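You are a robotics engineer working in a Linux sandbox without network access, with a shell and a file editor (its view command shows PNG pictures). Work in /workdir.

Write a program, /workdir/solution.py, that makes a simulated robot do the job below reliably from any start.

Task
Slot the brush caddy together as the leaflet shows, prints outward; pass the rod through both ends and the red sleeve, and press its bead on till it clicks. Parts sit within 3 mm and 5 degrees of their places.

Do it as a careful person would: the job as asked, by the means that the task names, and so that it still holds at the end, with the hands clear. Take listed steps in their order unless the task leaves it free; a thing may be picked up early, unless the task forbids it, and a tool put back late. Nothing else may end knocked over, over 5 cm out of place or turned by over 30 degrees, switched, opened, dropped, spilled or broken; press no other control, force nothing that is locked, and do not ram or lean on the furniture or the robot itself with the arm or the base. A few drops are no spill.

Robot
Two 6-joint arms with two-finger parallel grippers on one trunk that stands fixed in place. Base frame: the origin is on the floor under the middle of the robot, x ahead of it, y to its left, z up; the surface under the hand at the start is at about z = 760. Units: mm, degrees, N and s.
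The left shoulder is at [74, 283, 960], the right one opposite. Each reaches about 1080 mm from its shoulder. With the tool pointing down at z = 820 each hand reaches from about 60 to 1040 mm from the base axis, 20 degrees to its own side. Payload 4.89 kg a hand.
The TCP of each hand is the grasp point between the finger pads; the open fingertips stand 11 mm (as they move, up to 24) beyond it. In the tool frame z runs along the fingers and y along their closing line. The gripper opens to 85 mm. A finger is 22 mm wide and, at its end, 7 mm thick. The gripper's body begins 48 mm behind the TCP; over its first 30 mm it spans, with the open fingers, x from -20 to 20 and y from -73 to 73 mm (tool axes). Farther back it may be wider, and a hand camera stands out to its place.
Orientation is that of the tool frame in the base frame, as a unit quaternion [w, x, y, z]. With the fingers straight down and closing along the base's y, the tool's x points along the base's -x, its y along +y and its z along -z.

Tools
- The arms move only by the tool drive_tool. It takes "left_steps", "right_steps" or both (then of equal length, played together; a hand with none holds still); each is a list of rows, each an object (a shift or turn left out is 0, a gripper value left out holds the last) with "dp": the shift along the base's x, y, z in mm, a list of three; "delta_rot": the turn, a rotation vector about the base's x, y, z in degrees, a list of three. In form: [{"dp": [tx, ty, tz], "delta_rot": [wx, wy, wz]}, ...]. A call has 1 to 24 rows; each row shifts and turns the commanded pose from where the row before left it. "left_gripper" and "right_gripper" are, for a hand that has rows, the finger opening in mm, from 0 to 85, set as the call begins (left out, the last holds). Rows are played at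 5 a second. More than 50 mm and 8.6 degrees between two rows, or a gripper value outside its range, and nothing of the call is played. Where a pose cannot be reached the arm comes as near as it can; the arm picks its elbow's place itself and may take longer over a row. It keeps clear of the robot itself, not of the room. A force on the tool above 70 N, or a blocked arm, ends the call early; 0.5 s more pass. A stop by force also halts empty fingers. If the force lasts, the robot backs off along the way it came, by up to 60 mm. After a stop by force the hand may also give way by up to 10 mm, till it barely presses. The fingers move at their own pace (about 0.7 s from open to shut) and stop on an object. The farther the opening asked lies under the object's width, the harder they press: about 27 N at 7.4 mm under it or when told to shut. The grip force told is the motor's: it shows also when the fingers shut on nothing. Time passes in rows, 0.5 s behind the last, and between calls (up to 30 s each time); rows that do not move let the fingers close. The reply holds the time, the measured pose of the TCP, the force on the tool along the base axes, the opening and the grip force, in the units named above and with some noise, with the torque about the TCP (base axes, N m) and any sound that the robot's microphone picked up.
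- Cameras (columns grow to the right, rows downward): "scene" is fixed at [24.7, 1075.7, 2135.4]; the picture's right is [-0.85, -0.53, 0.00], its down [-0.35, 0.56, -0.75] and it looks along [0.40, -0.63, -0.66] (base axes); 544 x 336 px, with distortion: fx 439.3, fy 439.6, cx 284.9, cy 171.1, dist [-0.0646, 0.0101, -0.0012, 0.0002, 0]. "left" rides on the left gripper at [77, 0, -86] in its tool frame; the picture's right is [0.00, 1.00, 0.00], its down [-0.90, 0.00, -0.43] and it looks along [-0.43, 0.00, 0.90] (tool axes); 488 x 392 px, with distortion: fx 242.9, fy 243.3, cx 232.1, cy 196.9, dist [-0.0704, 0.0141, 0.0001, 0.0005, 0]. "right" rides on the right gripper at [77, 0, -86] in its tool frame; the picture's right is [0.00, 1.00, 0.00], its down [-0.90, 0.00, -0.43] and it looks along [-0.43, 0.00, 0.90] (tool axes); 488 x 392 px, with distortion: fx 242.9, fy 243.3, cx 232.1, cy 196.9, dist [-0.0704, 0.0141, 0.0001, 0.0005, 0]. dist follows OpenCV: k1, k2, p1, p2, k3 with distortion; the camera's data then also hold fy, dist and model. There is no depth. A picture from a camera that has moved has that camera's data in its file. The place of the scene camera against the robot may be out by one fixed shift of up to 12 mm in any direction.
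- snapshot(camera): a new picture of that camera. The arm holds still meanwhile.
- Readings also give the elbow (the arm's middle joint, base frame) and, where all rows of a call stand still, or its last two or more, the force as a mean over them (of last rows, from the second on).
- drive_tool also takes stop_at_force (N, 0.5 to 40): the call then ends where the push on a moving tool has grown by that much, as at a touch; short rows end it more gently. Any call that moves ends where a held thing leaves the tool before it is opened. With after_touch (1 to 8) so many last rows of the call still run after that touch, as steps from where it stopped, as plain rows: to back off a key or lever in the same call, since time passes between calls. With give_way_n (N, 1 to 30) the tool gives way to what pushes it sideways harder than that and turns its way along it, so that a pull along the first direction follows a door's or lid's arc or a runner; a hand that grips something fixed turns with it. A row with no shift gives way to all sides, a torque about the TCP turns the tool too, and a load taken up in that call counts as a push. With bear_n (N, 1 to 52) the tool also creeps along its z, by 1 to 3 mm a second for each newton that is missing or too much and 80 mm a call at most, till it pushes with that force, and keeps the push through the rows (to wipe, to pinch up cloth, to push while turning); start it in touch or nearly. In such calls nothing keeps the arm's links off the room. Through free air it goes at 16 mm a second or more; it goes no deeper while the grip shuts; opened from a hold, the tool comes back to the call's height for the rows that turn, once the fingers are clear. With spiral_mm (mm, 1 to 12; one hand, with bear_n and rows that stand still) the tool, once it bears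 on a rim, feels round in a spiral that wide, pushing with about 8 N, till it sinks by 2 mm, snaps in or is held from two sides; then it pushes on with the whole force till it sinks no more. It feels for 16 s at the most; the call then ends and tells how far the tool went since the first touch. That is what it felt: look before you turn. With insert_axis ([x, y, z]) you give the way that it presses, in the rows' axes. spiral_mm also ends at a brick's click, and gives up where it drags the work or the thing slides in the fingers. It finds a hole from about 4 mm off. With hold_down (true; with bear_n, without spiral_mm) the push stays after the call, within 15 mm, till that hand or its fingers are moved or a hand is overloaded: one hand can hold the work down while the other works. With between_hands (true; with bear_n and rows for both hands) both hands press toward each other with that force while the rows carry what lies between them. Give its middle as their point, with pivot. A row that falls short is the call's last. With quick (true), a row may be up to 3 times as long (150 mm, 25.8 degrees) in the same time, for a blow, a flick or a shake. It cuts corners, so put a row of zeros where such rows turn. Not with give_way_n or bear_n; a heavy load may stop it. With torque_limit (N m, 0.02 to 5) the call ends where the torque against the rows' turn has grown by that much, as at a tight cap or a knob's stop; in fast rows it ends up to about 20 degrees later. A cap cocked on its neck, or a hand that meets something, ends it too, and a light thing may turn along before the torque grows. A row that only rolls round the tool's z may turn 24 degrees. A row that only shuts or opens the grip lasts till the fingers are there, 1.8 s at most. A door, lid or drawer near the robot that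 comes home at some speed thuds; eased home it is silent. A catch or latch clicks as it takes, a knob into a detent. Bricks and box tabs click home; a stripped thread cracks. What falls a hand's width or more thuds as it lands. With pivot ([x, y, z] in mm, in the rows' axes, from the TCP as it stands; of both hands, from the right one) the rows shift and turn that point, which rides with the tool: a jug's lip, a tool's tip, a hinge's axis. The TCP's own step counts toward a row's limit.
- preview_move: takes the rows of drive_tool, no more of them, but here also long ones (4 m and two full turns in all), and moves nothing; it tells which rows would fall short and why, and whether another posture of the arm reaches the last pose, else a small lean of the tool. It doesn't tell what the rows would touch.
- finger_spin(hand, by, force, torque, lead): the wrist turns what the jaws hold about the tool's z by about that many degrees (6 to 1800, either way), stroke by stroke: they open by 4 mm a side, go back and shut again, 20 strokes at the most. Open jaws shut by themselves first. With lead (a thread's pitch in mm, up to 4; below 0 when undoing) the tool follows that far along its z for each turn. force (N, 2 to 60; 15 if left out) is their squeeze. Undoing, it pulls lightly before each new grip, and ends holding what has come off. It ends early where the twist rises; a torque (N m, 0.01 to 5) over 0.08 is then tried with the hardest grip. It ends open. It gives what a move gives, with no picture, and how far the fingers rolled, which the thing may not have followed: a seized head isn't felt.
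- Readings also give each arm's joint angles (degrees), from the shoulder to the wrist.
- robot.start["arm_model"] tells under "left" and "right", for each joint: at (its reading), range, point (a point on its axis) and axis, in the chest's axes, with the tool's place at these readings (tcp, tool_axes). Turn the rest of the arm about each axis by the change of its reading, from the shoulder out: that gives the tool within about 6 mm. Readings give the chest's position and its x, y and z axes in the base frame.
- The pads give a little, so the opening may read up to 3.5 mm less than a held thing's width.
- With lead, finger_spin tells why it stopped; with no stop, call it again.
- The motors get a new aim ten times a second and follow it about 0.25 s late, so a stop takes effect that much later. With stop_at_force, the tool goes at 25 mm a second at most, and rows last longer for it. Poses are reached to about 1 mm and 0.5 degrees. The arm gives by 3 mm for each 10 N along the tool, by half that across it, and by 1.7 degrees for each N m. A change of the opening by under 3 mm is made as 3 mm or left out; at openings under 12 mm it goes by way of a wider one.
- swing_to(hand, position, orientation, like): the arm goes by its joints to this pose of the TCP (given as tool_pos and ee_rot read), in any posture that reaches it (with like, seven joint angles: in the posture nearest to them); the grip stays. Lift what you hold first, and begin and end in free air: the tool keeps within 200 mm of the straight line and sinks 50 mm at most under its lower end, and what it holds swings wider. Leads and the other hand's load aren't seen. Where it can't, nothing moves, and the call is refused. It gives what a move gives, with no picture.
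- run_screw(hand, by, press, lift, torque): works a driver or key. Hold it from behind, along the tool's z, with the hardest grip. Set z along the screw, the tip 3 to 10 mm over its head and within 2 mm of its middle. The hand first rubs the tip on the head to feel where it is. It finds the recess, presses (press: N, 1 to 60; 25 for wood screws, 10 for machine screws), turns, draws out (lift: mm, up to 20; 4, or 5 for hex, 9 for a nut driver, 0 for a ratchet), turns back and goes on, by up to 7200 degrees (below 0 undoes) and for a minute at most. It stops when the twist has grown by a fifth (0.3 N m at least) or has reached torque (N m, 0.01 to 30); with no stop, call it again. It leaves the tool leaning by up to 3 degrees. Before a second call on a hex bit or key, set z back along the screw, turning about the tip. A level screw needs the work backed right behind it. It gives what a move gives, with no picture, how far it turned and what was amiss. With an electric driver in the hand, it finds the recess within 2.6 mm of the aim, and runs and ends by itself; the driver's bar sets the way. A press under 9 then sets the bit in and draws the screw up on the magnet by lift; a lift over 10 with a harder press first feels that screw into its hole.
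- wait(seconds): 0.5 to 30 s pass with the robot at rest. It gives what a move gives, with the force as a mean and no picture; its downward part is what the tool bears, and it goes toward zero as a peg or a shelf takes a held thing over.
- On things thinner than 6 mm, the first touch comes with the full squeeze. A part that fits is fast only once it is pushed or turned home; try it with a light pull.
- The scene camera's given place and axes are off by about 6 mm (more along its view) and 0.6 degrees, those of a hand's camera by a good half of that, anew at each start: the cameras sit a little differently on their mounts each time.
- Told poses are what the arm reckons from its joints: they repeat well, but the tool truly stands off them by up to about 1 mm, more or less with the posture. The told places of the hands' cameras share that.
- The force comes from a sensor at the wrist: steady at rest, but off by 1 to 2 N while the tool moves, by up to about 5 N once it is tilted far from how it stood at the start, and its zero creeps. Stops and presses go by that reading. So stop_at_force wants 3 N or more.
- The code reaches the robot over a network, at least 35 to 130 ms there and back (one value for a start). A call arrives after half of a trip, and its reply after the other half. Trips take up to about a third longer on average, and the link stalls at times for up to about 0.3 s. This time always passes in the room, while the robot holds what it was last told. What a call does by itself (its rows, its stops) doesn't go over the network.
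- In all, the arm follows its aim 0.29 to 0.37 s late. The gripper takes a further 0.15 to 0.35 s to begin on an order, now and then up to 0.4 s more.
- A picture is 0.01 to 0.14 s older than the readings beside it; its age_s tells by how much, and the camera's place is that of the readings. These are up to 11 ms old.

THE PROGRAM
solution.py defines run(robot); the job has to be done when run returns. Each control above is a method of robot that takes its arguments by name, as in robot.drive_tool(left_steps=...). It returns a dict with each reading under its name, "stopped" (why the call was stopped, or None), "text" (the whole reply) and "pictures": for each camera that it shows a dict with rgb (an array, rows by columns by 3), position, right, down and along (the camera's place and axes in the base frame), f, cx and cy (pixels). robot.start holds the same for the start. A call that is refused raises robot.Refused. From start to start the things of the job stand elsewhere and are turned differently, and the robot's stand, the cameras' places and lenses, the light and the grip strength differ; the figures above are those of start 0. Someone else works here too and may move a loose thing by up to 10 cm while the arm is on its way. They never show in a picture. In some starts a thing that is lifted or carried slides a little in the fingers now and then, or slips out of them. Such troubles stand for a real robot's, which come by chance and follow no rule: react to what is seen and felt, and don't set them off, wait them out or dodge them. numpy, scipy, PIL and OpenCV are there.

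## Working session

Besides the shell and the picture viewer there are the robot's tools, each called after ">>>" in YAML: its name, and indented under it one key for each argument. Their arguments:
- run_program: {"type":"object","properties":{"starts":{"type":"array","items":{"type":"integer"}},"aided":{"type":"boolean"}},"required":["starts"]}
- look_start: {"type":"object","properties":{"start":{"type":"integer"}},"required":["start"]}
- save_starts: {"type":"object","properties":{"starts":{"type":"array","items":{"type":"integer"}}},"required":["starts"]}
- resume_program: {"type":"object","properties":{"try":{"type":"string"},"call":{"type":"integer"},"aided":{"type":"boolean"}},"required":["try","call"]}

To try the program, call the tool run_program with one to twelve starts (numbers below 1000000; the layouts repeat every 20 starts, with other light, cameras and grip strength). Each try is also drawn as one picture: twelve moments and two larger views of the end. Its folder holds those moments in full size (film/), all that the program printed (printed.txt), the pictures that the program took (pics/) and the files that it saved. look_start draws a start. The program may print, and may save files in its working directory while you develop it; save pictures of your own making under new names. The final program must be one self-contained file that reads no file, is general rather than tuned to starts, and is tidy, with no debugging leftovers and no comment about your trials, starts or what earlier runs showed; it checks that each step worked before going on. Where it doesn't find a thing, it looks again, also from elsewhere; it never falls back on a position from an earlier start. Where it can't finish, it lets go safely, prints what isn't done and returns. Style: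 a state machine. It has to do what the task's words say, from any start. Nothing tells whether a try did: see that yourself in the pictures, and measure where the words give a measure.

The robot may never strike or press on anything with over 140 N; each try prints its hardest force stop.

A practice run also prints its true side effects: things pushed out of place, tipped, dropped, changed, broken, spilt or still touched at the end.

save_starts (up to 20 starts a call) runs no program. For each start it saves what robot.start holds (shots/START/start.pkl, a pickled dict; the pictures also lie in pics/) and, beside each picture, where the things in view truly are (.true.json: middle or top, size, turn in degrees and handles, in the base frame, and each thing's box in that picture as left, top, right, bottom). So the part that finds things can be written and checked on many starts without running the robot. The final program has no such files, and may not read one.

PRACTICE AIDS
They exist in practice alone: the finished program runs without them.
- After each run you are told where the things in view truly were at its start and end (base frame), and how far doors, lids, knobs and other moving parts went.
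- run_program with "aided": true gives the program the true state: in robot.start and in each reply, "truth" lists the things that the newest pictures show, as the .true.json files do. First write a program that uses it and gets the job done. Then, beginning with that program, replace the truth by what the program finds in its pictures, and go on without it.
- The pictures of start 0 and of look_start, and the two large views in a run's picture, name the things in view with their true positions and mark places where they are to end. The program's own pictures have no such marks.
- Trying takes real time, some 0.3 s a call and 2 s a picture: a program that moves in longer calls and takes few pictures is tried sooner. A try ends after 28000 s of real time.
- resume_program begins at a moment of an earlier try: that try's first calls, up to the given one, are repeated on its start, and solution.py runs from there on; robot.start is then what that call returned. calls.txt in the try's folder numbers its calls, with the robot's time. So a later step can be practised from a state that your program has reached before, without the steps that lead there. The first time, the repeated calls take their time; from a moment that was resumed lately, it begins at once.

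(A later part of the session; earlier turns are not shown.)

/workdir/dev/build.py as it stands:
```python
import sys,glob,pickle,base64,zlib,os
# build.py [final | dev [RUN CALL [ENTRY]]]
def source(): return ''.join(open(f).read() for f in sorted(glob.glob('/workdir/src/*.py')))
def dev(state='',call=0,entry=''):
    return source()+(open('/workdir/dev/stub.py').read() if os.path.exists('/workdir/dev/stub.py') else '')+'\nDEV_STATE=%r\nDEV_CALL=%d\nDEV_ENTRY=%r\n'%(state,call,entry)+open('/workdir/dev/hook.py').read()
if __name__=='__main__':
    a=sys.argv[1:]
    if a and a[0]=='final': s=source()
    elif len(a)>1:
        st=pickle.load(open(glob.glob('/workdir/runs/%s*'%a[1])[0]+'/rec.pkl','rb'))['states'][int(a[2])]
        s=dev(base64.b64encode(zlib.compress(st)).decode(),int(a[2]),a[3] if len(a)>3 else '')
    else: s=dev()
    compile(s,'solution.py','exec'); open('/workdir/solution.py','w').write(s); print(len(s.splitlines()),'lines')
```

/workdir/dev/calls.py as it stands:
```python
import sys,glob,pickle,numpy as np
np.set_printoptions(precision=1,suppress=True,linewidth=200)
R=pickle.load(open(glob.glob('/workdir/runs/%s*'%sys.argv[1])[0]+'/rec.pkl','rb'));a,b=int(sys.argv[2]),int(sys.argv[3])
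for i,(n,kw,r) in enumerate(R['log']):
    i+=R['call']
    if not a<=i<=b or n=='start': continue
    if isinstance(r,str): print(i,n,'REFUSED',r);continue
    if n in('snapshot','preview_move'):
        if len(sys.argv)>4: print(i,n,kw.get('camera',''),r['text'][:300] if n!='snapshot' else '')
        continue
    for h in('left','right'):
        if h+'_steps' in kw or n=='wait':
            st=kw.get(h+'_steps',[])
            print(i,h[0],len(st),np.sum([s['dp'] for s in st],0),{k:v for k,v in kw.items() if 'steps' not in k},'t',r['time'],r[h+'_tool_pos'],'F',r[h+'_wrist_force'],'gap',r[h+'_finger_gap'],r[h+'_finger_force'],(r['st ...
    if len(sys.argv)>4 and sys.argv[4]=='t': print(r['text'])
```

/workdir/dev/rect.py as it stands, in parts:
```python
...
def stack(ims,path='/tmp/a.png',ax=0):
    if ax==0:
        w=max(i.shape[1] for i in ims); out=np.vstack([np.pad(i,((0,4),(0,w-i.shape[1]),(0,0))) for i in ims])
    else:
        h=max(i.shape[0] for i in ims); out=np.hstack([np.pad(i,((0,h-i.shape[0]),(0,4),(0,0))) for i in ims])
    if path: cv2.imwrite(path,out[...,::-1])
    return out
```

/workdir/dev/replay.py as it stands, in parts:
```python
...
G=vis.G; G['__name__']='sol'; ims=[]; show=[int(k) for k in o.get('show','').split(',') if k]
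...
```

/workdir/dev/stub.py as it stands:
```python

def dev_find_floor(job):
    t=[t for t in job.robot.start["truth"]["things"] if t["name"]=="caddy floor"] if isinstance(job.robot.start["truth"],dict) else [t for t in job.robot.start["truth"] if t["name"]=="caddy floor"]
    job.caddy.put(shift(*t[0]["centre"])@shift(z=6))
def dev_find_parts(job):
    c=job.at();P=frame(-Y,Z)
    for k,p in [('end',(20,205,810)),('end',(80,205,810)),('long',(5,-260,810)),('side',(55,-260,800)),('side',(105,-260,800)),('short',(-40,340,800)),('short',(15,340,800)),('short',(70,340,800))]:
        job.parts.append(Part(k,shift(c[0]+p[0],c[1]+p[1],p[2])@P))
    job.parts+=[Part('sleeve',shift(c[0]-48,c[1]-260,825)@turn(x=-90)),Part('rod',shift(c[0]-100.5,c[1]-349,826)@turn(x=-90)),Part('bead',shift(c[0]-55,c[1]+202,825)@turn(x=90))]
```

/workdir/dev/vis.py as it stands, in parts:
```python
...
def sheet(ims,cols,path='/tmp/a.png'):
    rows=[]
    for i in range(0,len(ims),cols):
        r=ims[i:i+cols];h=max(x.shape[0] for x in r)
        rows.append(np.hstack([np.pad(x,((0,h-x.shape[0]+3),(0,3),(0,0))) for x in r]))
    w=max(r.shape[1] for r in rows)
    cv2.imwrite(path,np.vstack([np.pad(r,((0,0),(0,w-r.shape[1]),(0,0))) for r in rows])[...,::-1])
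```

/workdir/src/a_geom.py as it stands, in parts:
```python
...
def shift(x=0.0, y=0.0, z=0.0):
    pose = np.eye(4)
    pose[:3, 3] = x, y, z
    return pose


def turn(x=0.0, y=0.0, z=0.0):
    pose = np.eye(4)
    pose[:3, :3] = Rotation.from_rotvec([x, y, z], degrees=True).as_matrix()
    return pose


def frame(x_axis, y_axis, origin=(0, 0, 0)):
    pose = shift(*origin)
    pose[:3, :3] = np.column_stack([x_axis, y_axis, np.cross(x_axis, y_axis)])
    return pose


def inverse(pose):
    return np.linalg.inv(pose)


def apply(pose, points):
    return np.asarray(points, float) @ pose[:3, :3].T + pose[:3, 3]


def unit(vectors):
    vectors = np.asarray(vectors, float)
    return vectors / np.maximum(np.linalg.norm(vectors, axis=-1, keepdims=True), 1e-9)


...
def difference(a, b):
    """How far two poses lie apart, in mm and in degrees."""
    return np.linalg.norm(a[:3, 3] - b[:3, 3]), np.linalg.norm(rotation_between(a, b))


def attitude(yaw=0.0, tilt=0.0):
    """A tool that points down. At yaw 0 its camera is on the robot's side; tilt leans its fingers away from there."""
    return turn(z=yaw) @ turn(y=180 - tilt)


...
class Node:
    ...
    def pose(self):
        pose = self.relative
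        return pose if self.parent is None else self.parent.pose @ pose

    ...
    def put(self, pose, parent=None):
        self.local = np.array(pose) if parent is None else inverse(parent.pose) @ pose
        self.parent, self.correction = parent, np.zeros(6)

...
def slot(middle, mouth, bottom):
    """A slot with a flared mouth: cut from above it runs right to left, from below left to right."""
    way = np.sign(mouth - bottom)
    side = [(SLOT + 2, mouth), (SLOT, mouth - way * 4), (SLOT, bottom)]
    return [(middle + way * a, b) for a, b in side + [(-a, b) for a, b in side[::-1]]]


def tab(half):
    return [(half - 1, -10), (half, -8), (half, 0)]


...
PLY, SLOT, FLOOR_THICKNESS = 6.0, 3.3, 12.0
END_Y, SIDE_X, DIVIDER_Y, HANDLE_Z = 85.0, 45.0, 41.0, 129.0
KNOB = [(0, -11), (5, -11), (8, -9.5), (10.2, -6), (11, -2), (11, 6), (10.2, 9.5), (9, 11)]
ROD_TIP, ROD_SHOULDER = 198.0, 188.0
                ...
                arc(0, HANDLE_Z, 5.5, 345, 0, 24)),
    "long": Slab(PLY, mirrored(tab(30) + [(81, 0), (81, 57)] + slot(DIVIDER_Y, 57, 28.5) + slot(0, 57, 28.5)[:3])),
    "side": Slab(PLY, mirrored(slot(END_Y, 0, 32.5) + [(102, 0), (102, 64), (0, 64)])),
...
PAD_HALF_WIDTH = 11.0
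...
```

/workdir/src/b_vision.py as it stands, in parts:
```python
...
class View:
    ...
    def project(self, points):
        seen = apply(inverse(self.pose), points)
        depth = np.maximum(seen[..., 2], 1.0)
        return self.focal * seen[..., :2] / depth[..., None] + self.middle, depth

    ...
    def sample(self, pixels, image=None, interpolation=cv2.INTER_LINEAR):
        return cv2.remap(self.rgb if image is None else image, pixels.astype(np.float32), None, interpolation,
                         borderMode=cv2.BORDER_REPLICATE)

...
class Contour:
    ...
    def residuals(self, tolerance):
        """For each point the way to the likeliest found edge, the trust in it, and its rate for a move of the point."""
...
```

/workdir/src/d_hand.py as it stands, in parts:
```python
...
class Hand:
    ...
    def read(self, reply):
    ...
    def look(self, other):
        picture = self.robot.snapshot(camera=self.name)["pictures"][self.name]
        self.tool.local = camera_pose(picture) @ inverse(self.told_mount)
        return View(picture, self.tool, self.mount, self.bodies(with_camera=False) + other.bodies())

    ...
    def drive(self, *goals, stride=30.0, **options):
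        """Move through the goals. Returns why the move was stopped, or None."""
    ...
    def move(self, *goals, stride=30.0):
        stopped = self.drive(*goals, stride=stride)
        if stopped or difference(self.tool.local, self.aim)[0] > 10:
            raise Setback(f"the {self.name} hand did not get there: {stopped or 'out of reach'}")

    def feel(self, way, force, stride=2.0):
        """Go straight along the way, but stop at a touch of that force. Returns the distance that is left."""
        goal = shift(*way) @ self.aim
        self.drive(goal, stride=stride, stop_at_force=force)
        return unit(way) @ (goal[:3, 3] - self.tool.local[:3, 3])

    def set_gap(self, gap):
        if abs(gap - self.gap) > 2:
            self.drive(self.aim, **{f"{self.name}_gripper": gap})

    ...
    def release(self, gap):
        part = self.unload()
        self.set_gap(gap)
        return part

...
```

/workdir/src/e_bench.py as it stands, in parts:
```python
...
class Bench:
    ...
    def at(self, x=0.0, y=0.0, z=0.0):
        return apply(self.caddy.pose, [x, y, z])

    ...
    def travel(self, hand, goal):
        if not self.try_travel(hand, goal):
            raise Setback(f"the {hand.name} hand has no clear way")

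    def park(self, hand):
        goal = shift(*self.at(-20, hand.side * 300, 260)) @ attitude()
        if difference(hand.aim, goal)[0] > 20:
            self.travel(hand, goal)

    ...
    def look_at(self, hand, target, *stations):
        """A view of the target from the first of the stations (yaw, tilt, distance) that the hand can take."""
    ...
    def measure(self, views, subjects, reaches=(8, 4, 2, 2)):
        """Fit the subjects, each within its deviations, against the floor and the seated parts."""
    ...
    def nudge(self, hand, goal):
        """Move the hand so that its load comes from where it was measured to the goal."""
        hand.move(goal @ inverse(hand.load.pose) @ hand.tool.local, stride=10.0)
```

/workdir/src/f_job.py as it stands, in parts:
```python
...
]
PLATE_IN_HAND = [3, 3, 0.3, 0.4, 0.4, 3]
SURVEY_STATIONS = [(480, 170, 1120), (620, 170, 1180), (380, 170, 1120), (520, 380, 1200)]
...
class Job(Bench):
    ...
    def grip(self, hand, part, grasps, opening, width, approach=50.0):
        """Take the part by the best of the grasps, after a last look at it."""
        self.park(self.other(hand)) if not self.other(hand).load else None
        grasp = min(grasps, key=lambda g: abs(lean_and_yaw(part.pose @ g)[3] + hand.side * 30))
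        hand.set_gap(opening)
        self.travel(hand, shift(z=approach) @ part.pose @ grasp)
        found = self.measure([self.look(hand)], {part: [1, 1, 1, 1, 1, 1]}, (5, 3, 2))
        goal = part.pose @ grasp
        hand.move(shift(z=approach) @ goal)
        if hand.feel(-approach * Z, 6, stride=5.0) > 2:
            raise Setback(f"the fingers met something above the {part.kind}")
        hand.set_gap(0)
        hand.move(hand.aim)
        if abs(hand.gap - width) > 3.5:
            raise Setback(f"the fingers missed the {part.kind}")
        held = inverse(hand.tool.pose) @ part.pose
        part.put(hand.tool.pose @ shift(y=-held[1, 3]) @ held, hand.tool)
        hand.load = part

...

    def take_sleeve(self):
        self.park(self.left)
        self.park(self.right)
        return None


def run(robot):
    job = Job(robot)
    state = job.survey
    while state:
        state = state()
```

```bash
cd /workdir; grep -v '^\[' runs/009_start1/printed.txt | sed -n 14,75p; python dev/calls.py 009 0 300 | grep -A3 "stop_at_force': 7" | cut -c1-170
```

```text
      sleeve d[-0.1 -0.5  0.3] r[0.1 0.1 0.8] 0.59/214 0.63/202 0.84/124
      rod d[-0.2 -1.1 -0. ] r[0.3 0.  8.3] 0.97/227 0.73/170 0.91/120
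      bead d[0.2 0.8 0.5] r[ 0.1 -0.2 -0. ] 0.76/84 0.79/93 0.18/4 | floor 0.92/7673
   M3 #45 end d[ 0.1  0.5 -0.1] r[-0.2 -0.1  0.3] 0.97/292 | floor 0.92/216
   M4 #57 end d[-1.8 -0.7  0.3] r[ 0.2 -0.1 -0.3] 0.84/312 0.73/813 | floor 0.91/2257
   M5 #60 end d[ 0.1 -0.   0. ] r[-0.  0.  0.] 0.85/309 0.69/813 | floor 0.91/1838
left end left 1.6000000000015007 [ 0.  -0.4  0.3]
   M6 #66 end d[-0.2  0.3 -0.1] r[ 0.2 -0.2 -0.1] 0.83/270 0.70/837 | floor 0.90/1921
left end [ 0.2 -0.1  0.3] [-0.2 -0.1 -0.2]
   M7 #72 end d[-0.1  0.4 -1.1] r[0.  0.5 0.5] 0.96/518 | floor 0.80/352
   M8 #84 end d[ 1.9 -0.4 -0.3] r[-0.6 -0.5  0.4] 0.84/302 0.73/687 | floor 0.90/1239
   M9 #87 end d[-0.   0.2 -0. ] r[ 0.  -0.   0.1] 0.84/302 0.76/699 | floor 0.89/1225
right end left 1.8999999999997499 [-1.9  0.   4.3]
   M10 #93 end d[-0.1  0.3  0.3] r[-0.   0.1  0. ] 0.87/279 0.77/723 | floor 0.89/1148
right end [-0.1 -0.3  0.3] [-0.  -0.   0.1]
   M11 #99 long d[-0.1  0.4  0.2] r[-0.5  0.2  0. ] 0.92/610 | floor 0.92/141
   M12 #112 long d[-0.2 -0.4 -0.7] r[-0.4 -0.6 -0.1] 0.80/554 0.62/532 | floor 0.80/1130
   M13 #115 long d[-0.  -0.1  0. ] r[ 0. -0. -0.] 0.79/557 0.62/529 | floor 0.81/1088
long divider left 0.6000000000007049 [-0.1  0.   0. ]
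   M14 #121 long d[ 0.3 -0.9  0.3] r[-0.  -0.1 -0. ] 0.91/720 0.68/544 | floor 0.80/1110
long divider [ 0.3  0.3 -0.9] [-0.  -0.  -0.1]
   M15 #127 side d[ 0.1  1.5 -0.4] r[0.6 0.  1.4] 0.97/965 | floor 0.94/76
   M16 #139 side d[-0.3 -2.3  0.8] r[ 0.5 -0.2 -1.7] 0.94/291 0.91/742 | floor 0.86/1053
   M17 #142 side d[-0.1  0.6  0.1] r[-0.  0. -0.] 0.95/291 0.90/668 | floor 0.85/985
   M18 #145 side d[ 0.  -0.2  0.1] r[-0.1 -0.   0. ] 0.94/291 0.89/665 | floor 0.85/984
near side left 1.1000000000003638 [-0.5 -0.2  1.8]
   M19 #153 side d[-0.5  0.4 -1. ] r[ 0.4  0.  -0. ] 0.95/887 0.91/600 | floor 0.87/980
near side [1.  0.5 0.4] [ 0.  -0.4  0. ]
   M20 #160 side d[0.2 1.1 0.7] r[-0.8 -0.3 -1. ] 0.94/964 | floor 0.00/0
   M21 #173 side d[ 1.4 -1.5 -0.1] r[-0.6 -0.2  1.3] 0.79/612 0.90/604 | floor 0.80/961
   M22 #176 side d[ 0.1 -0.1 -0. ] r[ 0.  -0.  -0.1] 0.78/616 0.90/607 | floor 0.78/947
far side left 0.900000000000091 [-0.5  0.1  1.3]
   M23 #183 side d[ 0.5 -0.   0.1] r[-0.3 -0.   0. ] 0.96/590 0.93/403 | floor 0.76/824
far side [ 0.1  0.5 -0. ] [ 0.  -0.3 -0. ]
   M24 #189 short d[ 0.1  1.  -0.8] r[ 0.4 -0.3  0.1] 0.93/293 | floor 0.61/111
   M25 #203 short d[-0.  -0.9 -0.4] r[-0.2 -0.4  0.1] 0.84/224 0.91/183 | floor 0.74/1242
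   M26 #206 short d[ 0.   0.  -0.1] r[ 0.  0. -0.] 0.90/225 0.91/185 | floor 0.72/1190
   M27 #209 short d[-0. -0. -0.] r[ 0.   0.  -0.1] 0.89/225 0.91/185 | floor 0.72/1200
left short divider left -0.20000000000118234 [-0.7 -2.3  0.2]
   M28 #217 short d[ 0.3 -0.  -0.9] r[0.4 0.  0.3] 0.94/122 0.83/176 | floor 0.72/1242
left short divider [ 0.3  0.9 -0. ] [ 0.4 -0.3  0. ]
   M29 #223 short d[-0.2 -0.5  0. ] r[-1.1 -0.2  0.3] 0.96/266 | floor 0.00/0
   M30 #235 short d[ 2.  -0.9 -0.4] r[-0.3 -0.2  0.7] 0.80/141 0.89/313 | floor 0.76/633
   M31 #238 short d[ 0.  -0.  -0.1] r[ 0.  0. -0.] 0.83/143 0.88/313 | floor 0.75/648
middle short divider left 0.9999999999985221 [-0.1 -0.8  0.2]
   M32 #245 short d[ 0.6 -0.  -0.2] r[0.2 0.2 0. ] 0.91/188 0.92/214 | floor 0.78/625
middle short divider [ 0.6  0.2 -0. ] [ 0.2 -0.   0.2]
   M33 #251 short d[-0.8  0.1 -0.3] r[-0.2  0.4 -0.2] 0.91/320 | floor 0.71/164
   M34 #264 short d[ 0.4  0.4 -0.3] r[-0.3 -0.4 -0.1] 0.91/227 0.81/107 | floor 0.83/1148
   M35 #267 short d[ 0.4 -0.   0. ] r[-0.  0.  0.] 0.88/227 0.85/107 | floor 0.83/1147
   M36 #270 short d[-0.4  0.  -0. ] r[ 0.  0. -0.] 0.92/227 0.84/111 | floor 0.86/1143
right short divider left -0.3000000000002956 [-1.5 -2.7  0.2]
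   M37 #278 short d[-1.2  0.6 -0.5] r[ 1.7 -2.   0.8] 0.95/120 0.94/47 | floor 0.84/1139
right short divider [-1.2  0.5  0.6] [ 1.7 -0.8 -2. ]
END #282 t=408 cpu=30
62 l 9 [  0.   0. -17.] {'stop_at_force': 7} t 82.7 [470.3, 104.6, 946.0] F [0.0, -0.4, 0.3] gap 5.9 25.7 stopped in row 9 (left hand): the force on the tool changed 
63 l 1 [0. 0. 0.] {'left_gripper': 15} t 84.0 [470.3, 104.6, 946.0] F [0.0, -0.1, 0.2] gap 14.8 0.0 
64 l 4 [ 0.  0. 60.] {} t 85.5 [469.9, 105.0, 1006.3] F [0.4, 0.0, -0.6] gap 14.8 0.0 
68 r 14 [  38.6 -328.2  130.1] {} t 89.9 [449.6, -278.9, 1073.1] F [0.0, -0.2, -0.5] gap 85.1 0.0 
--
89 l 9 [  0.   0. -17.] {'stop_at_force': 7} t 119.5 [469.7, -65.4, 945.3] F [-1.9, 0.0, 4.3] gap 5.9 26.3 
90 l 1 [0. 0. 0.] {'left_gripper': 15} t 121.2 [469.8, -65.4, 945.3] F [-0.1, -0.5, 0.0] gap 14.8 0.0 
91 l 4 [ 0.  0. 60.] {} t 122.8 [470.0, -64.7, 1003.1] F [0.0, -0.3, -0.6] gap 14.8 0.1 
95 l 16 [-18.8 385.7  69.1] {} t 127.5 [451.0, 320.5, 1072.3] F [0.2, -0.6, -0.5] gap 14.8 0.0 
--
117 r 9 [  0.   0. -17.] {'stop_at_force': 7} t 158.1 [470.9, 23.3, 869.8] F [-0.1, 0.0, 0.0] gap 5.9 26.0 
118 r 1 [0. 0. 0.] {'right_gripper': 15} t 159.4 [470.9, 23.3, 869.8] F [-0.3, -0.1, 0.2] gap 14.8 0.1 
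119 r 4 [ 0.  0. 60.] {} t 161.0 [470.8, 23.1, 929.5] F [0.1, -0.3, -0.4] gap 14.8 0.1 
123 l 12 [ 59.4 256.5 131.8] {} t 164.9 [450.6, 320.7, 1072.2] F [0.1, -0.7, -0.3] gap 85.1 0.1 
--
148 r 24 [  0.    0.  -47.3] {'stop_at_force': 7} t 199.2 [425.8, 22.3, 897.4] F [-0.4, -0.3, 0.3] gap 5.9 25.2 
149 r 12 [  0.    0.  -23.7] {'stop_at_force': 7} t 202.3 [426.3, 22.7, 874.6] F [-0.5, -0.2, 1.8] gap 5.9 25.6 
150 r 1 [0. 0. 0.] {'right_gripper': 15} t 203.6 [426.1, 22.8, 873.5] F [-0.4, -0.3, 0.4] gap 14.8 0.1 
151 r 4 [ 0.  0. 60.] {} t 205.2 [425.7, 22.3, 934.0] F [0.0, -0.2, -0.5] gap 14.8 0.0 
155 l 12 [104.6 256.1  78.2] {} t 209.1 [450.6, 320.7, 1072.9] F [0.3, -0.6, -0.2] gap 85.1 0.0 
--
178 r 24 [  0.    0.  -47.3] {'stop_at_force': 7} t 248.2 [516.3, 21.4, 897.4] F [-0.7, -0.1, -0.6] gap 5.9 25.6 
179 r 12 [  0.    0.  -23.7] {'stop_at_force': 7} t 251.3 [516.0, 21.3, 874.1] F [-0.5, 0.1, 1.3] gap 5.9 25.5 
180 r 1 [0. 0. 0.] {'right_gripper': 15} t 252.6 [516.0, 21.2, 873.1] F [0.0, 0.1, 0.5] gap 14.8 0.0 
181 r 4 [ 0.  0. 60.] {} t 254.2 [516.5, 21.4, 933.4] F [-0.3, -0.4, -0.7] gap 14.8 0.0 
185 r 15 [ -66.5 -300.3  139.2] {} t 259.1 [449.7, -279.3, 1072.5] F [-0.2, -0.1, 0.0] gap 14.8 0.1 
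--
212 l 24 [  0.    0.  -47.2] {'stop_at_force': 7} t 298.6 [442.2, 61.4, 898.4] F [-0.8, -2.8, -0.2] gap 5.9 25.4 
213 l 7 [  0.    0.  -13.8] {'stop_at_force': 7} t 300.7 [442.2, 61.5, 884.4] F [-0.7, -2.3, 0.2] gap 5.9 25.3 
214 l 1 [0. 0. 0.] {'left_gripper': 15} t 302.0 [442.1, 61.4, 884.5] F [-0.6, -2.5, 0.1] gap 14.8 0.0 
215 l 4 [ 0.  0. 60.] {} t 303.6 [442.5, 61.4, 944.1] F [-0.4, -2.1, -0.6] gap 14.8 0.1 
219 r 14 [  36.4 -232.2   47.5] {} t 308.0 [449.7, -279.7, 1072.8] F [-0.2, 0.5, -0.2] gap 85.1 0.0 
--
240 l 24 [  0.    0.  -47.3] {'stop_at_force': 7} t 343.2 [448.4, 20.0, 893.7] F [0.1, -0.6, -0.3] gap 5.9 26.0 
241 l 12 [  0.    0.  -23.7] {'stop_at_force': 7} t 346.6 [448.6, 19.7, 871.2] F [-0.1, -0.8, 0.2] gap 5.9 25.4 stopped in row 12 (left hand): the force on the tool chang
242 l 1 [0. 0. 0.] {'left_gripper': 15} t 348.3 [447.9, 20.8, 871.0] F [0.1, -0.7, 0.0] gap 14.8 0.0 
243 l 4 [ 0.  0. 60.] {} t 349.8 [447.9, 20.2, 930.9] F [0.1, -0.6, -0.3] gap 14.8 0.0 
247 r 14 [  15.3 -226.6   75.9] {} t 354.3 [449.0, -279.7, 1072.6] F [-0.6, 0.3, 0.0] gap 85.1 0.1 
--
273 l 24 [  0.    0.  -47.2] {'stop_at_force': 7} t 394.2 [441.9, -21.3, 897.0] F [-1.3, -4.0, 0.7] gap 5.9 25.3 
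274 l 7 [  0.    0.  -13.8] {'stop_at_force': 7} t 396.3 [441.7, -21.1, 883.4] F [-1.5, -2.7, 0.2] gap 5.9 25.8 
275 l 1 [0. 0. 0.] {'left_gripper': 15} t 397.7 [442.5, -20.7, 883.7] F [-1.1, -2.6, -0.1] gap 14.8 0.1 
276 l 4 [ 0.  0. 60.] {} t 399.2 [442.5, -20.8, 943.2] F [-0.9, -2.9, -0.4] gap 14.8 0.0 
280 l 15 [  9.1 341.7 128.7] {} t 404.1 [451.2, 321.2, 1072.8] F [0.0, -0.9, -0.1] gap 14.8 0.0 
```

View /workdir/runs/009_start1/film.png

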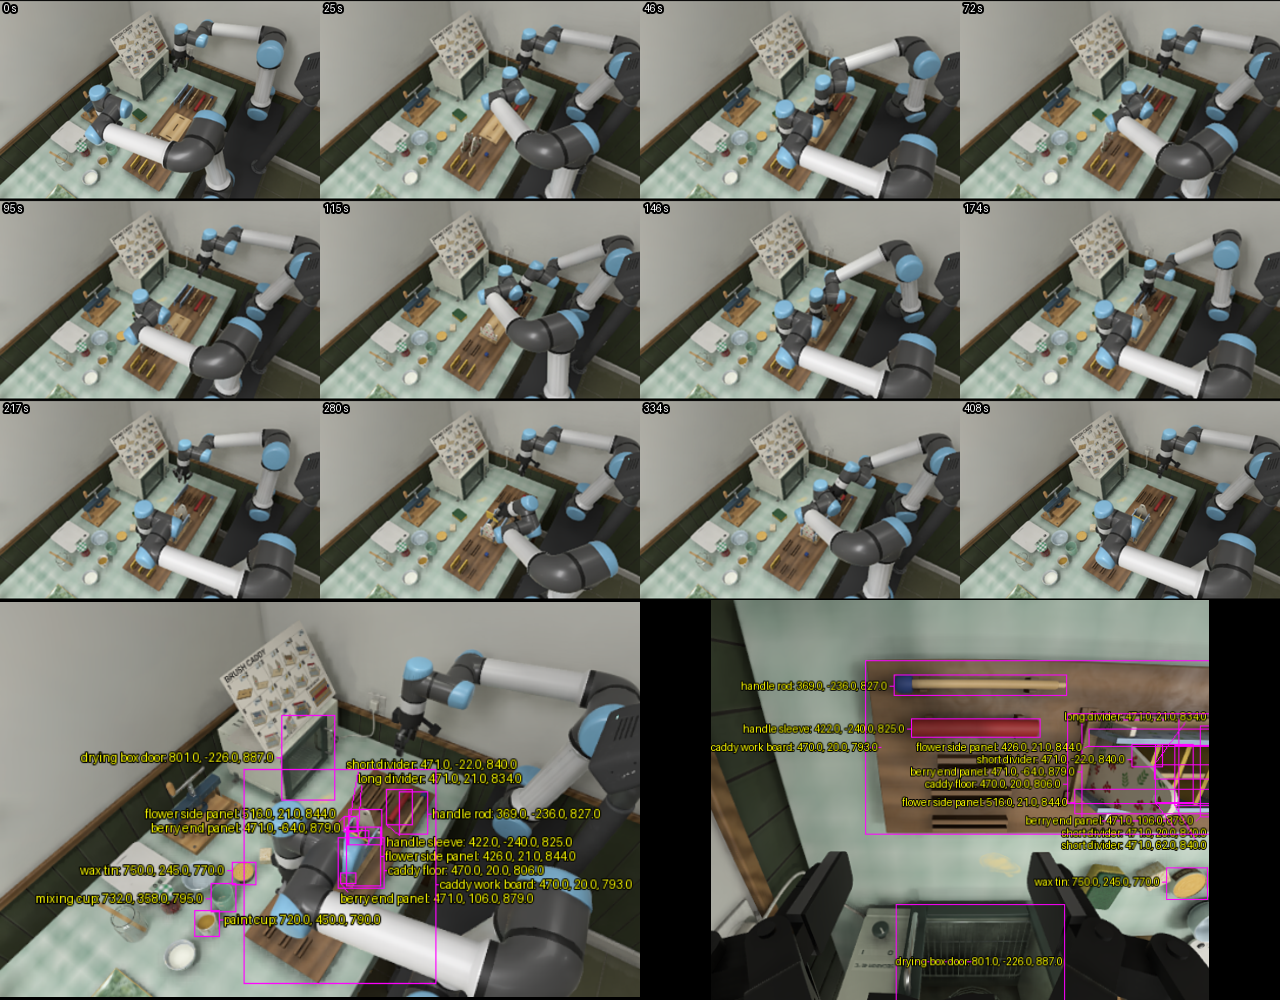

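```bash
cd /workdir; cat >> dev/vis.py <<'E'
def rectv(v,T,ur,vr,sc,outl=(),gain=1.2):
    U,W=np.meshgrid(np.arange(ur[0],ur[1],1/sc),np.arange(vr[1],vr[0],-1/sc))
    im=np.clip(v.sample(v.project(G['apply'](T,np.stack([U,W,0*U],-1)))[0],interpolation=cv2.INTER_CUBIC)*gain,0,255).astype(np.uint8)
    for o in outl:
        o=np.array(o,float)
        for a,b in zip(o,np.roll(o,-1,0)):
            for t in np.linspace(0,1,max(2,int(np.linalg.norm(b-a)*.7))):
                p=a+(b-a)*t;cv2.circle(im,(int(round((p[0]-ur[0])*sc)),int(round((vr[1]-p[1])*sc))),1,(0,255,0),-1)
    return im
def face(v,b,sc=5,gain=1.2,ur=None,vr=None):
    e=G['apply'](G['inverse'](b.pose),v.pose[:3,3]);s=b.shape
    return rectv(v,b.pose@G['shift'](0,0,np.sign(e[2])*s.half),ur or (s.low[0]-6,s.high[0]+6),vr or (s.low[1]-6,s.high[1]+6),sc,s.outlines,gain)
E
cat > /tmp/pre.py <<'E'
import vis
_ims=[]
def DEV_SHOW(k,views,found,job):
    if k in(5,10): _ims.append(vis.face(views[1],job.part,5.5))
    if k==13: _ims.append(vis.face(views[1],job.part,5))
    if k==17: _ims.append(vis.face(views[1],job.part,4))
    if k==31: _ims.append(vis.face(views[1],job.part,6)); vis.sheet(_ims,2); raise SystemExit
E
python dev/replay.py 009 pre=/tmp/pre.py >/dev/null
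```

```text
(no output)
```

View /tmp/a.png

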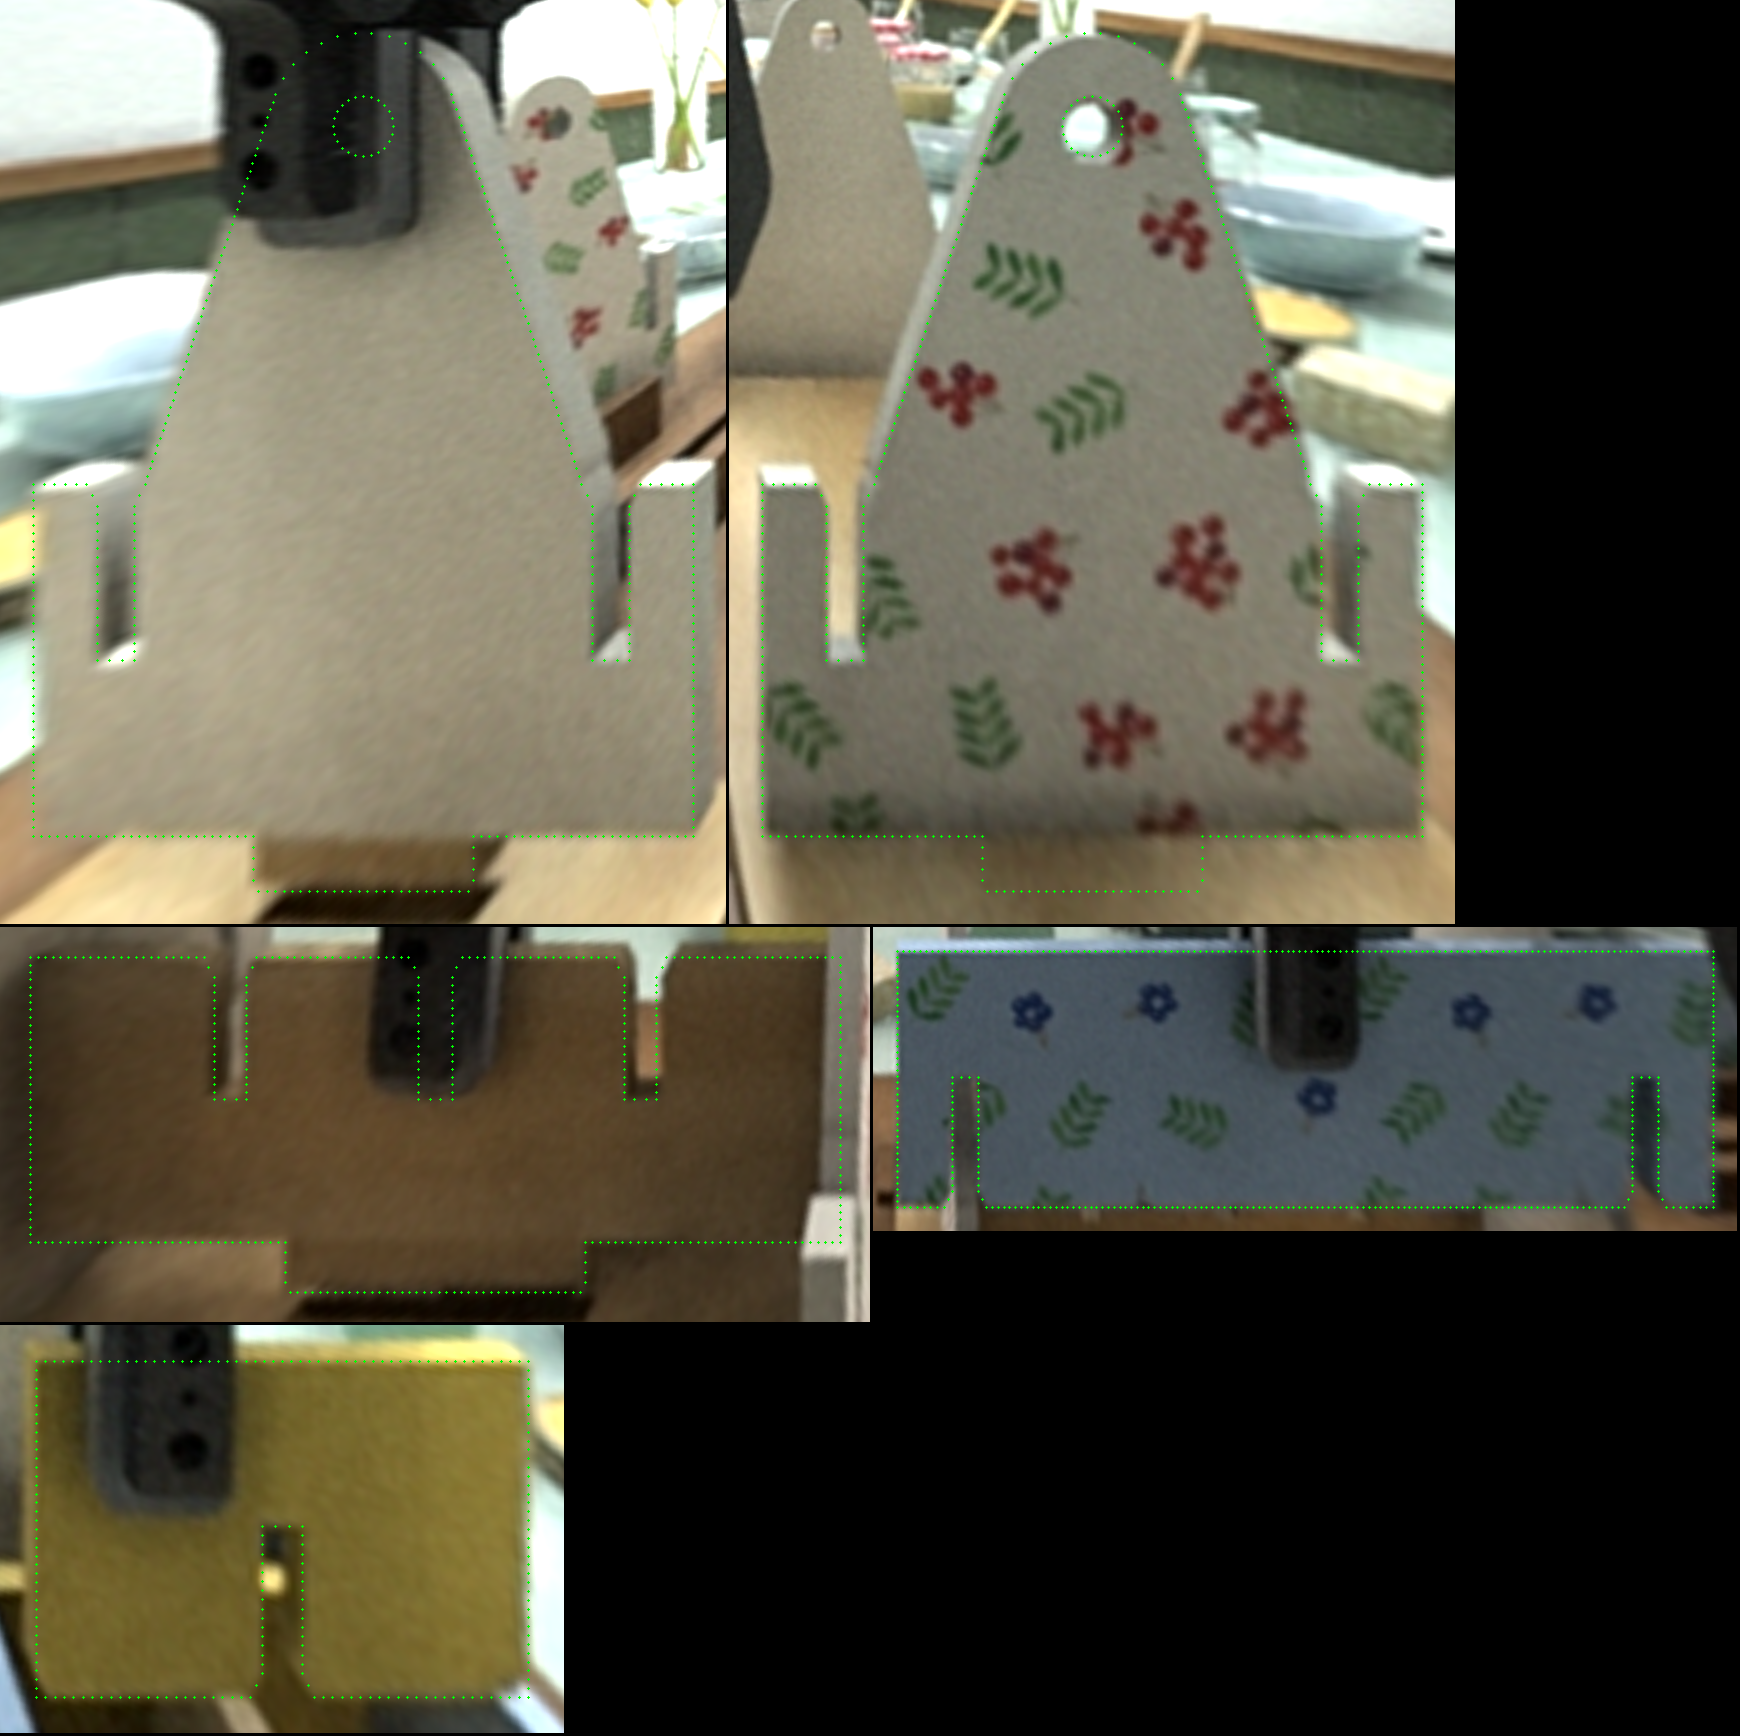

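```bash
cd /workdir; python - <<'E'
s=open('src/a_geom.py').read()
s=s.replace("[(half - 1, -10), (half, -8), (half, 0)]","[(half - 1, -11), (half, -9), (half, 0)]")
s=s.replace("85.0, 45.0, 41.0, 129.0","85.0, 45.0, 41.5, 128.0")
s=s.replace("[(81, 0), (81, 57)] + slot(DIVIDER_Y, 57, 28.5) + slot(0, 57, 28.5)[:3]","[(81, 0), (81, 56)] + slot(DIVIDER_Y, 56, 28) + slot(0, 56, 28)[:3]")
open('src/a_geom.py','w').write(s)
E
sed -i 's/810/811/g' dev/stub.py
cat > dev/seg.py <<'E'
_acc={}
def DEV_SHOW(k,views,found,job):
    if k<2: return
    for c in found:
        if not isinstance(c.body.shape,Slab): continue
        m,t,rates,w=c.residuals(1.2); sh=c.body.shape; P=c.body.pose
        for oi,o in enumerate(sh.outlines):
            for j,(a,b) in enumerate(zip(o,np.roll(o,-1,0))):
                L=np.linalg.norm(b-a); d=(b-a)/L; n=np.array([d[1],-d[0]]); q=c.points[:,:2]-a
                sel=(np.abs(q@n)<.05)&(q@d>0.2)&(q@d<L-.2)&(np.abs(c.points[:,2])>sh.half-.1)&(t>.3)&(c.weights>.5)
                r=rates[sel]@(P[:3,:3]@[*n,0]); ok=np.abs(r)>.6
                _acc.setdefault((c.body.kind,oi,j,tuple(a.round(1).tolist()),tuple(b.round(1).tolist())),[]).extend((m[sel][ok]/r[ok]).tolist())
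E
cat > dev/seg2.py <<'E'
for k in sorted(_acc):
    v=_acc[k]
    if len(v)>12 and abs(np.median(v))>.17: print(k[0],k[3],k[4],len(v),round(np.median(v),2))
E
python dev/replay.py 009 pre=dev/seg.py post=dev/seg2.py | sed -n '/^END/,$p'
```

```text
END #282 t=408 cpu=53
end (20.0, -9.0) (20.0, 0.0) 28 -0.23
end (60.0, 64.0) (50.3, 64.0) 347 -0.31
end (50.3, 64.0) (48.3, 60.0) 81 -0.2
end (48.3, 32.0) (41.7, 32.0) 57 -0.39
end (41.7, 32.0) (41.7, 60.0) 327 -0.19
end (41.7, 60.0) (39.7, 64.0) 82 -0.57
end (39.7, 64.0) (16.0, 133.8) 2052 0.35
end (-16.0, 133.8) (-39.7, 64.0) 2180 0.33
end (-39.7, 64.0) (-41.7, 60.0) 66 -0.51
end (-41.7, 60.0) (-41.7, 32.0) 257 -0.25
end (-41.7, 32.0) (-48.3, 32.0) 64 -0.37
end (-48.3, 32.0) (-48.3, 60.0) 536 0.24
end (-50.3, 64.0) (-60.0, 64.0) 363 -0.48
end (-19.0, -11.0) (19.0, -11.0) 54 -0.17
end (5.3, 126.6) (4.8, 125.2) 14 0.32
end (4.8, 125.2) (3.9, 124.1) 29 -0.4
end (3.9, 124.1) (2.8, 123.2) 16 -0.32
end (2.8, 123.2) (1.4, 122.7) 36 -0.61
end (-0.0, 122.5) (-1.4, 122.7) 24 -0.77
end (-2.8, 123.2) (-3.9, 124.1) 17 -0.26
end (-5.5, 128.0) (-5.3, 129.4) 21 0.27
end (-2.7, 132.8) (-1.4, 133.3) 15 0.69
end (2.8, 132.8) (3.9, 131.9) 13 0.6
end (4.8, 130.8) (5.3, 129.4) 17 0.33
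end (5.5, 128.0) (5.3, 126.6) 16 0.21
floor (-3.3, 30.3) (3.3, 30.3) 72 0.31
floor (3.3, 30.3) (3.3, -30.3) 284 0.24
floor (-20.3, 88.3) (20.3, 88.3) 182 0.28
floor (20.3, 88.3) (20.3, 81.7) 19 0.22
floor (-20.3, 81.7) (-20.3, 88.3) 36 0.34
floor (20.3, -81.7) (20.3, -88.3) 45 0.19
floor (-20.3, -88.3) (-20.3, -81.7) 56 0.2
long (30.0, 0.0) (81.0, 0.0) 21 0.31
long (46.8, 56.0) (44.8, 52.0) 32 -0.54
long (44.8, 52.0) (44.8, 28.0) 72 -0.55
long (38.2, 28.0) (38.2, 52.0) 120 0.25
long (-38.2, 52.0) (-38.2, 28.0) 265 0.18
long (-38.2, 28.0) (-44.8, 28.0) 21 -0.3
long (-44.8, 28.0) (-44.8, 52.0) 251 -0.5
long (-44.8, 52.0) (-46.8, 56.0) 73 -0.49
long (-29.0, -11.0) (29.0, -11.0) 53 0.49
side (88.3, 32.5) (88.3, 4.0) 156 -0.17
side (88.3, 4.0) (90.3, 0.0) 15 -0.24
side (90.3, 0.0) (102.0, 0.0) 44 0.2
side (-90.3, 0.0) (-88.3, 4.0) 23 -0.32
```

```bash
cd /workdir; python - <<'E'
s=open('src/a_geom.py').read()
s=s.replace("85.0, 45.0, 41.5, 128.0","85.0, 45.0, 42.0, 128.0").replace("(SLOT + 2, mouth)","(SLOT + 1.5, mouth)")
open('src/a_geom.py','w').write(s)
s=open('src/f_job.py').read()
i=s.index("    def take_sleeve(self):");j=s.index("def run(robot)")
s=s[:i]+'''    def named(self, kind):
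        return next(part for part in self.parts if part.kind == kind)

    def take_sleeve(self):
        sleeve, hand = self.named("sleeve"), self.left
        self.grip(hand, sleeve, [SLEEVE_GRASP], 42, 22)
        hand.move(shift(z=30) @ hand.aim, stride=12.0)
        return self.hold_sleeve

    def hold_sleeve(self):
        sleeve, hand, eye = self.named("sleeve"), self.left, self.right
        self.travel(hand, self.caddy.pose @ shift(z=36) @ SLEEVE_PLACE @ inverse(sleeve.relative))
        watch = self.look_at(eye, self.at(0, -20, HANDLE_Z), (25, 35, 230))
        self.measure([self.look(hand), watch], {sleeve: ROUND_IN_HAND})
        self.nudge(hand, self.caddy.pose @ shift(z=36) @ SLEEVE_PLACE)
        print("left", hand.feel(-36 * Z, 4))
        for _ in range(2):
            self.measure([self.look(hand), self.look(eye)], {sleeve: ROUND_IN_HAND})
            print(difference(sleeve.pose, self.caddy.pose @ SLEEVE_PLACE))
            self.nudge(hand, self.caddy.pose @ SLEEVE_PLACE)
        return self.take_rod

    def take_rod(self):
        rod, hand = self.named("rod"), self.right
        rod.put(shift(*rod.pose[:3, 3]) @ frame(unit(np.cross(rod.pose[:3, 2], Z)), np.cross(rod.pose[:3, 2], unit(np.cross(rod.pose[:3, 2], Z)))))
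        self.grip(hand, rod, [ROD_GRASP], 30, 10)
        hand.move(shift(z=30) @ hand.aim, stride=12.0)
        return self.start_rod

    def start_rod(self):
        rod, hand = self.named("rod"), self.right
        ready = shift(y=-ROD_TIP + 11 - 6) @ ROD_PLACE
        self.travel(hand, self.caddy.pose @ shift(y=-25) @ ready @ inverse(rod.relative))
        for back in (25, 0):
            self.measure([self.look(hand), self.look(self.left)], {rod: ROUND_IN_HAND, self.named("sleeve"): ROUND_IN_HAND})
            self.nudge(hand, self.caddy.pose @ ready)
        along = self.caddy.pose[:3, 1]
        for way in (10, 10, 10, 70):
            print("left", hand.feel(way * along, 4, stride=2.0 if way < 20 else 4.0), hand.force)
            self.look(hand)
        hand.release(30)
        hand.move(shift(z=50) @ hand.aim)
        return self.push_rod

    def push_rod(self):
        rod, hand = self.named("rod"), self.right
        watch = self.look_at(hand, self.at(0, -130, HANDLE_Z), (20, 20, 230))
        self.measure([self.look(self.left), watch], {rod: [1, 1, 3, 1, 1, 0], self.named("sleeve"): ROUND_IN_HAND})
        hand.set_gap(0)
        head = apply(rod.pose, [0, 0, -11])
        along = self.caddy.pose[:3, 1]
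        self.travel(hand, shift(*head - (PAD_HALF_WIDTH + 6) * along) @ attitude(90) @ shift(z=-8))
        way = along @ (apply(self.caddy.pose @ ROD_PLACE, [0, 0, -11]) - head) + 6 - 1
        print("left", hand.feel((way - 22) * along, 4, stride=4.0), hand.force)
        self.look(self.left)
        print("left", hand.feel(12 * along, 4), hand.force)
        self.look(self.left)
        print("left", hand.feel(10 * along, 4), hand.force)
        self.look(self.left)
        rod.put(self.caddy.pose @ ROD_PLACE, self.caddy)
        self.left.release(40).put(self.caddy.pose @ SLEEVE_PLACE, self.caddy)
        self.left.move(shift(z=50) @ self.left.aim)
        hand.move(shift(*-15 * along) @ hand.aim)
        self.measure([self.look(self.left), self.look(hand)], {rod: [1, 1, 3, 1, 1, 0], self.named("sleeve"): [1, 1, 3, 1, 1, 0]})
        return self.take_bead

    def take_bead(self):
        bead, hand = self.named("bead"), self.left
        bead.put(shift(*bead.pose[:3, 3]) @ frame(unit(np.cross(bead.pose[:3, 2], Z)), np.cross(bead.pose[:3, 2], unit(np.cross(bead.pose[:3, 2], Z)))))
        self.grip(hand, bead, [BEAD_GRASP], 40, 22)
        self.look(hand)
        hand.move(shift(z=30) @ hand.aim, stride=12.0)
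        return self.offer_bead

    def offer_bead(self):
        bead, rod, hand, eye = self.named("bead"), self.named("rod"), self.left, self.right
        self.travel(hand, self.caddy.pose @ shift(y=24) @ BEAD_PLACE @ inverse(bead.relative))
        watch = self.look_at(eye, self.at(0, 90, HANDLE_Z), (10, 45, 200), (20, 35, 220))
        for _ in range(2):
            self.measure([self.look(hand), watch], {bead: ROUND_IN_HAND, rod: [0.5, 0.5, 2, 0.3, 0.3, 0]})
            self.nudge(hand, shift(*apply(rod.pose, [0, 0, ROD_TIP + 11 + 4]) - self.at(*BEAD_PLACE[:3, 3])) @ self.caddy.pose @ BEAD_PLACE)
            watch = self.look(eye)
        eye.set_gap(0)
        along = self.caddy.pose[:3, 1]
        head = apply(rod.pose, [0, 0, -11])
        self.travel(eye, shift(*head - (PAD_HALF_WIDTH + 6) * along) @ attitude(90) @ shift(z=-8))
        eye.feel(5.5 * along, 3)
        return self.press_bead

    def press_bead(self):
        hand, eye = self.left, self.right
        along = self.caddy.pose[:3, 1]
        for k in range(16):
            hand.drive(shift(*-along) @ hand.aim)
            eye.read(self.robot.wait(seconds=0.5)); 
            print(k, hand.tool.local[:3, 3], hand.force, hand.gap, eye.tool.local[:3, 3], eye.force, [l for l in hand.heard.splitlines() if not l.startswith(("left", "right", "chest", "time"))])
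            if abs(hand.force[1]) > 3:
                break
        self.look(hand)
        for k in range(10):
            hand.drive(shift(*-0.7 * along) @ hand.aim)
            heard = hand.heard
            eye.drive(shift(*0.7 * along) @ eye.aim)
            heard += "\\n" + eye.heard
            hand.read(self.robot.wait(seconds=0.5))
            print(k, hand.tool.local[:3, 3], hand.force, hand.gap, eye.tool.local[:3, 3], eye.force, [l for l in heard.splitlines() if not l.startswith(("left", "right", "chest", "time"))])
            if abs(hand.force[1]) > 33:
                break
        self.look(hand)
        for k in range(k + 1):
            hand.drive(shift(*0.7 * along) @ hand.aim)
            eye.drive(shift(*-0.7 * along) @ eye.aim)
        hand.release(40)
        hand.move(shift(*15 * along) @ hand.aim)
        eye.move(shift(*-15 * along) @ eye.aim)
        self.park(hand)
        self.look_at(eye, self.at(0, 90, HANDLE_Z), (10, 45, 200))
        self.look_at(eye, self.at(0, -90, HANDLE_Z), (10, 45, 200))
        self.park(eye)
        return None


'''+s[j:]
s=s.replace('''PLATE_IN_HAND =''','''SLEEVE_PLACE = shift(z=HANDLE_Z) @ turn(x=-90)
ROD_PLACE = shift(0, -END_Y - PLY / 2 - 11.5, HANDLE_Z) @ turn(x=-90)
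BEAD_PLACE = shift(0, END_Y + PLY / 2 + 11.5, HANDLE_Z) @ turn(z=180) @ turn(x=-90)
SLEEVE_GRASP = turn(x=90) @ shift(y=28) @ attitude(-90) @ shift(z=-10)
ROD_GRASP = turn(x=90) @ shift(y=70) @ attitude(90, 30) @ shift(z=-11)
BEAD_GRASP = turn(x=90) @ shift(y=-3) @ attitude(90) @ shift(z=-18.5)
ROUND_IN_HAND = [0.3, 2, 3, 3, 0.5, 0]
PLATE_IN_HAND =''')
s=s.replace('''        held = inverse(hand.tool.pose) @ part.pose
        part.put(hand.tool.pose @ shift(y=-held[1, 3]) @ held, hand.tool)
''','''        part.put(hand.tool.pose @ inverse(grasp), hand.tool)
''')
s=s.replace("{part: [1, 1, 1, 1, 1, 1]}","{part: [1, 1, 1, 1, 1, 1 * part.is_plate]}")
s=s.replace('''        sleeve, hand = self.named("sleeve"), self.left
        self.grip''','''        sleeve, hand = self.named("sleeve"), self.left
        rod = sleeve
        rod.put(shift(*rod.pose[:3, 3]) @ frame(unit(np.cross(rod.pose[:3, 2], Z)), np.cross(rod.pose[:3, 2], unit(np.cross(rod.pose[:3, 2], Z)))))
        self.grip''')
open('src/f_job.py','w').write(s)
E
python dev/build.py dev 009 278 take_sleeve
```

```text
1162 lines
```

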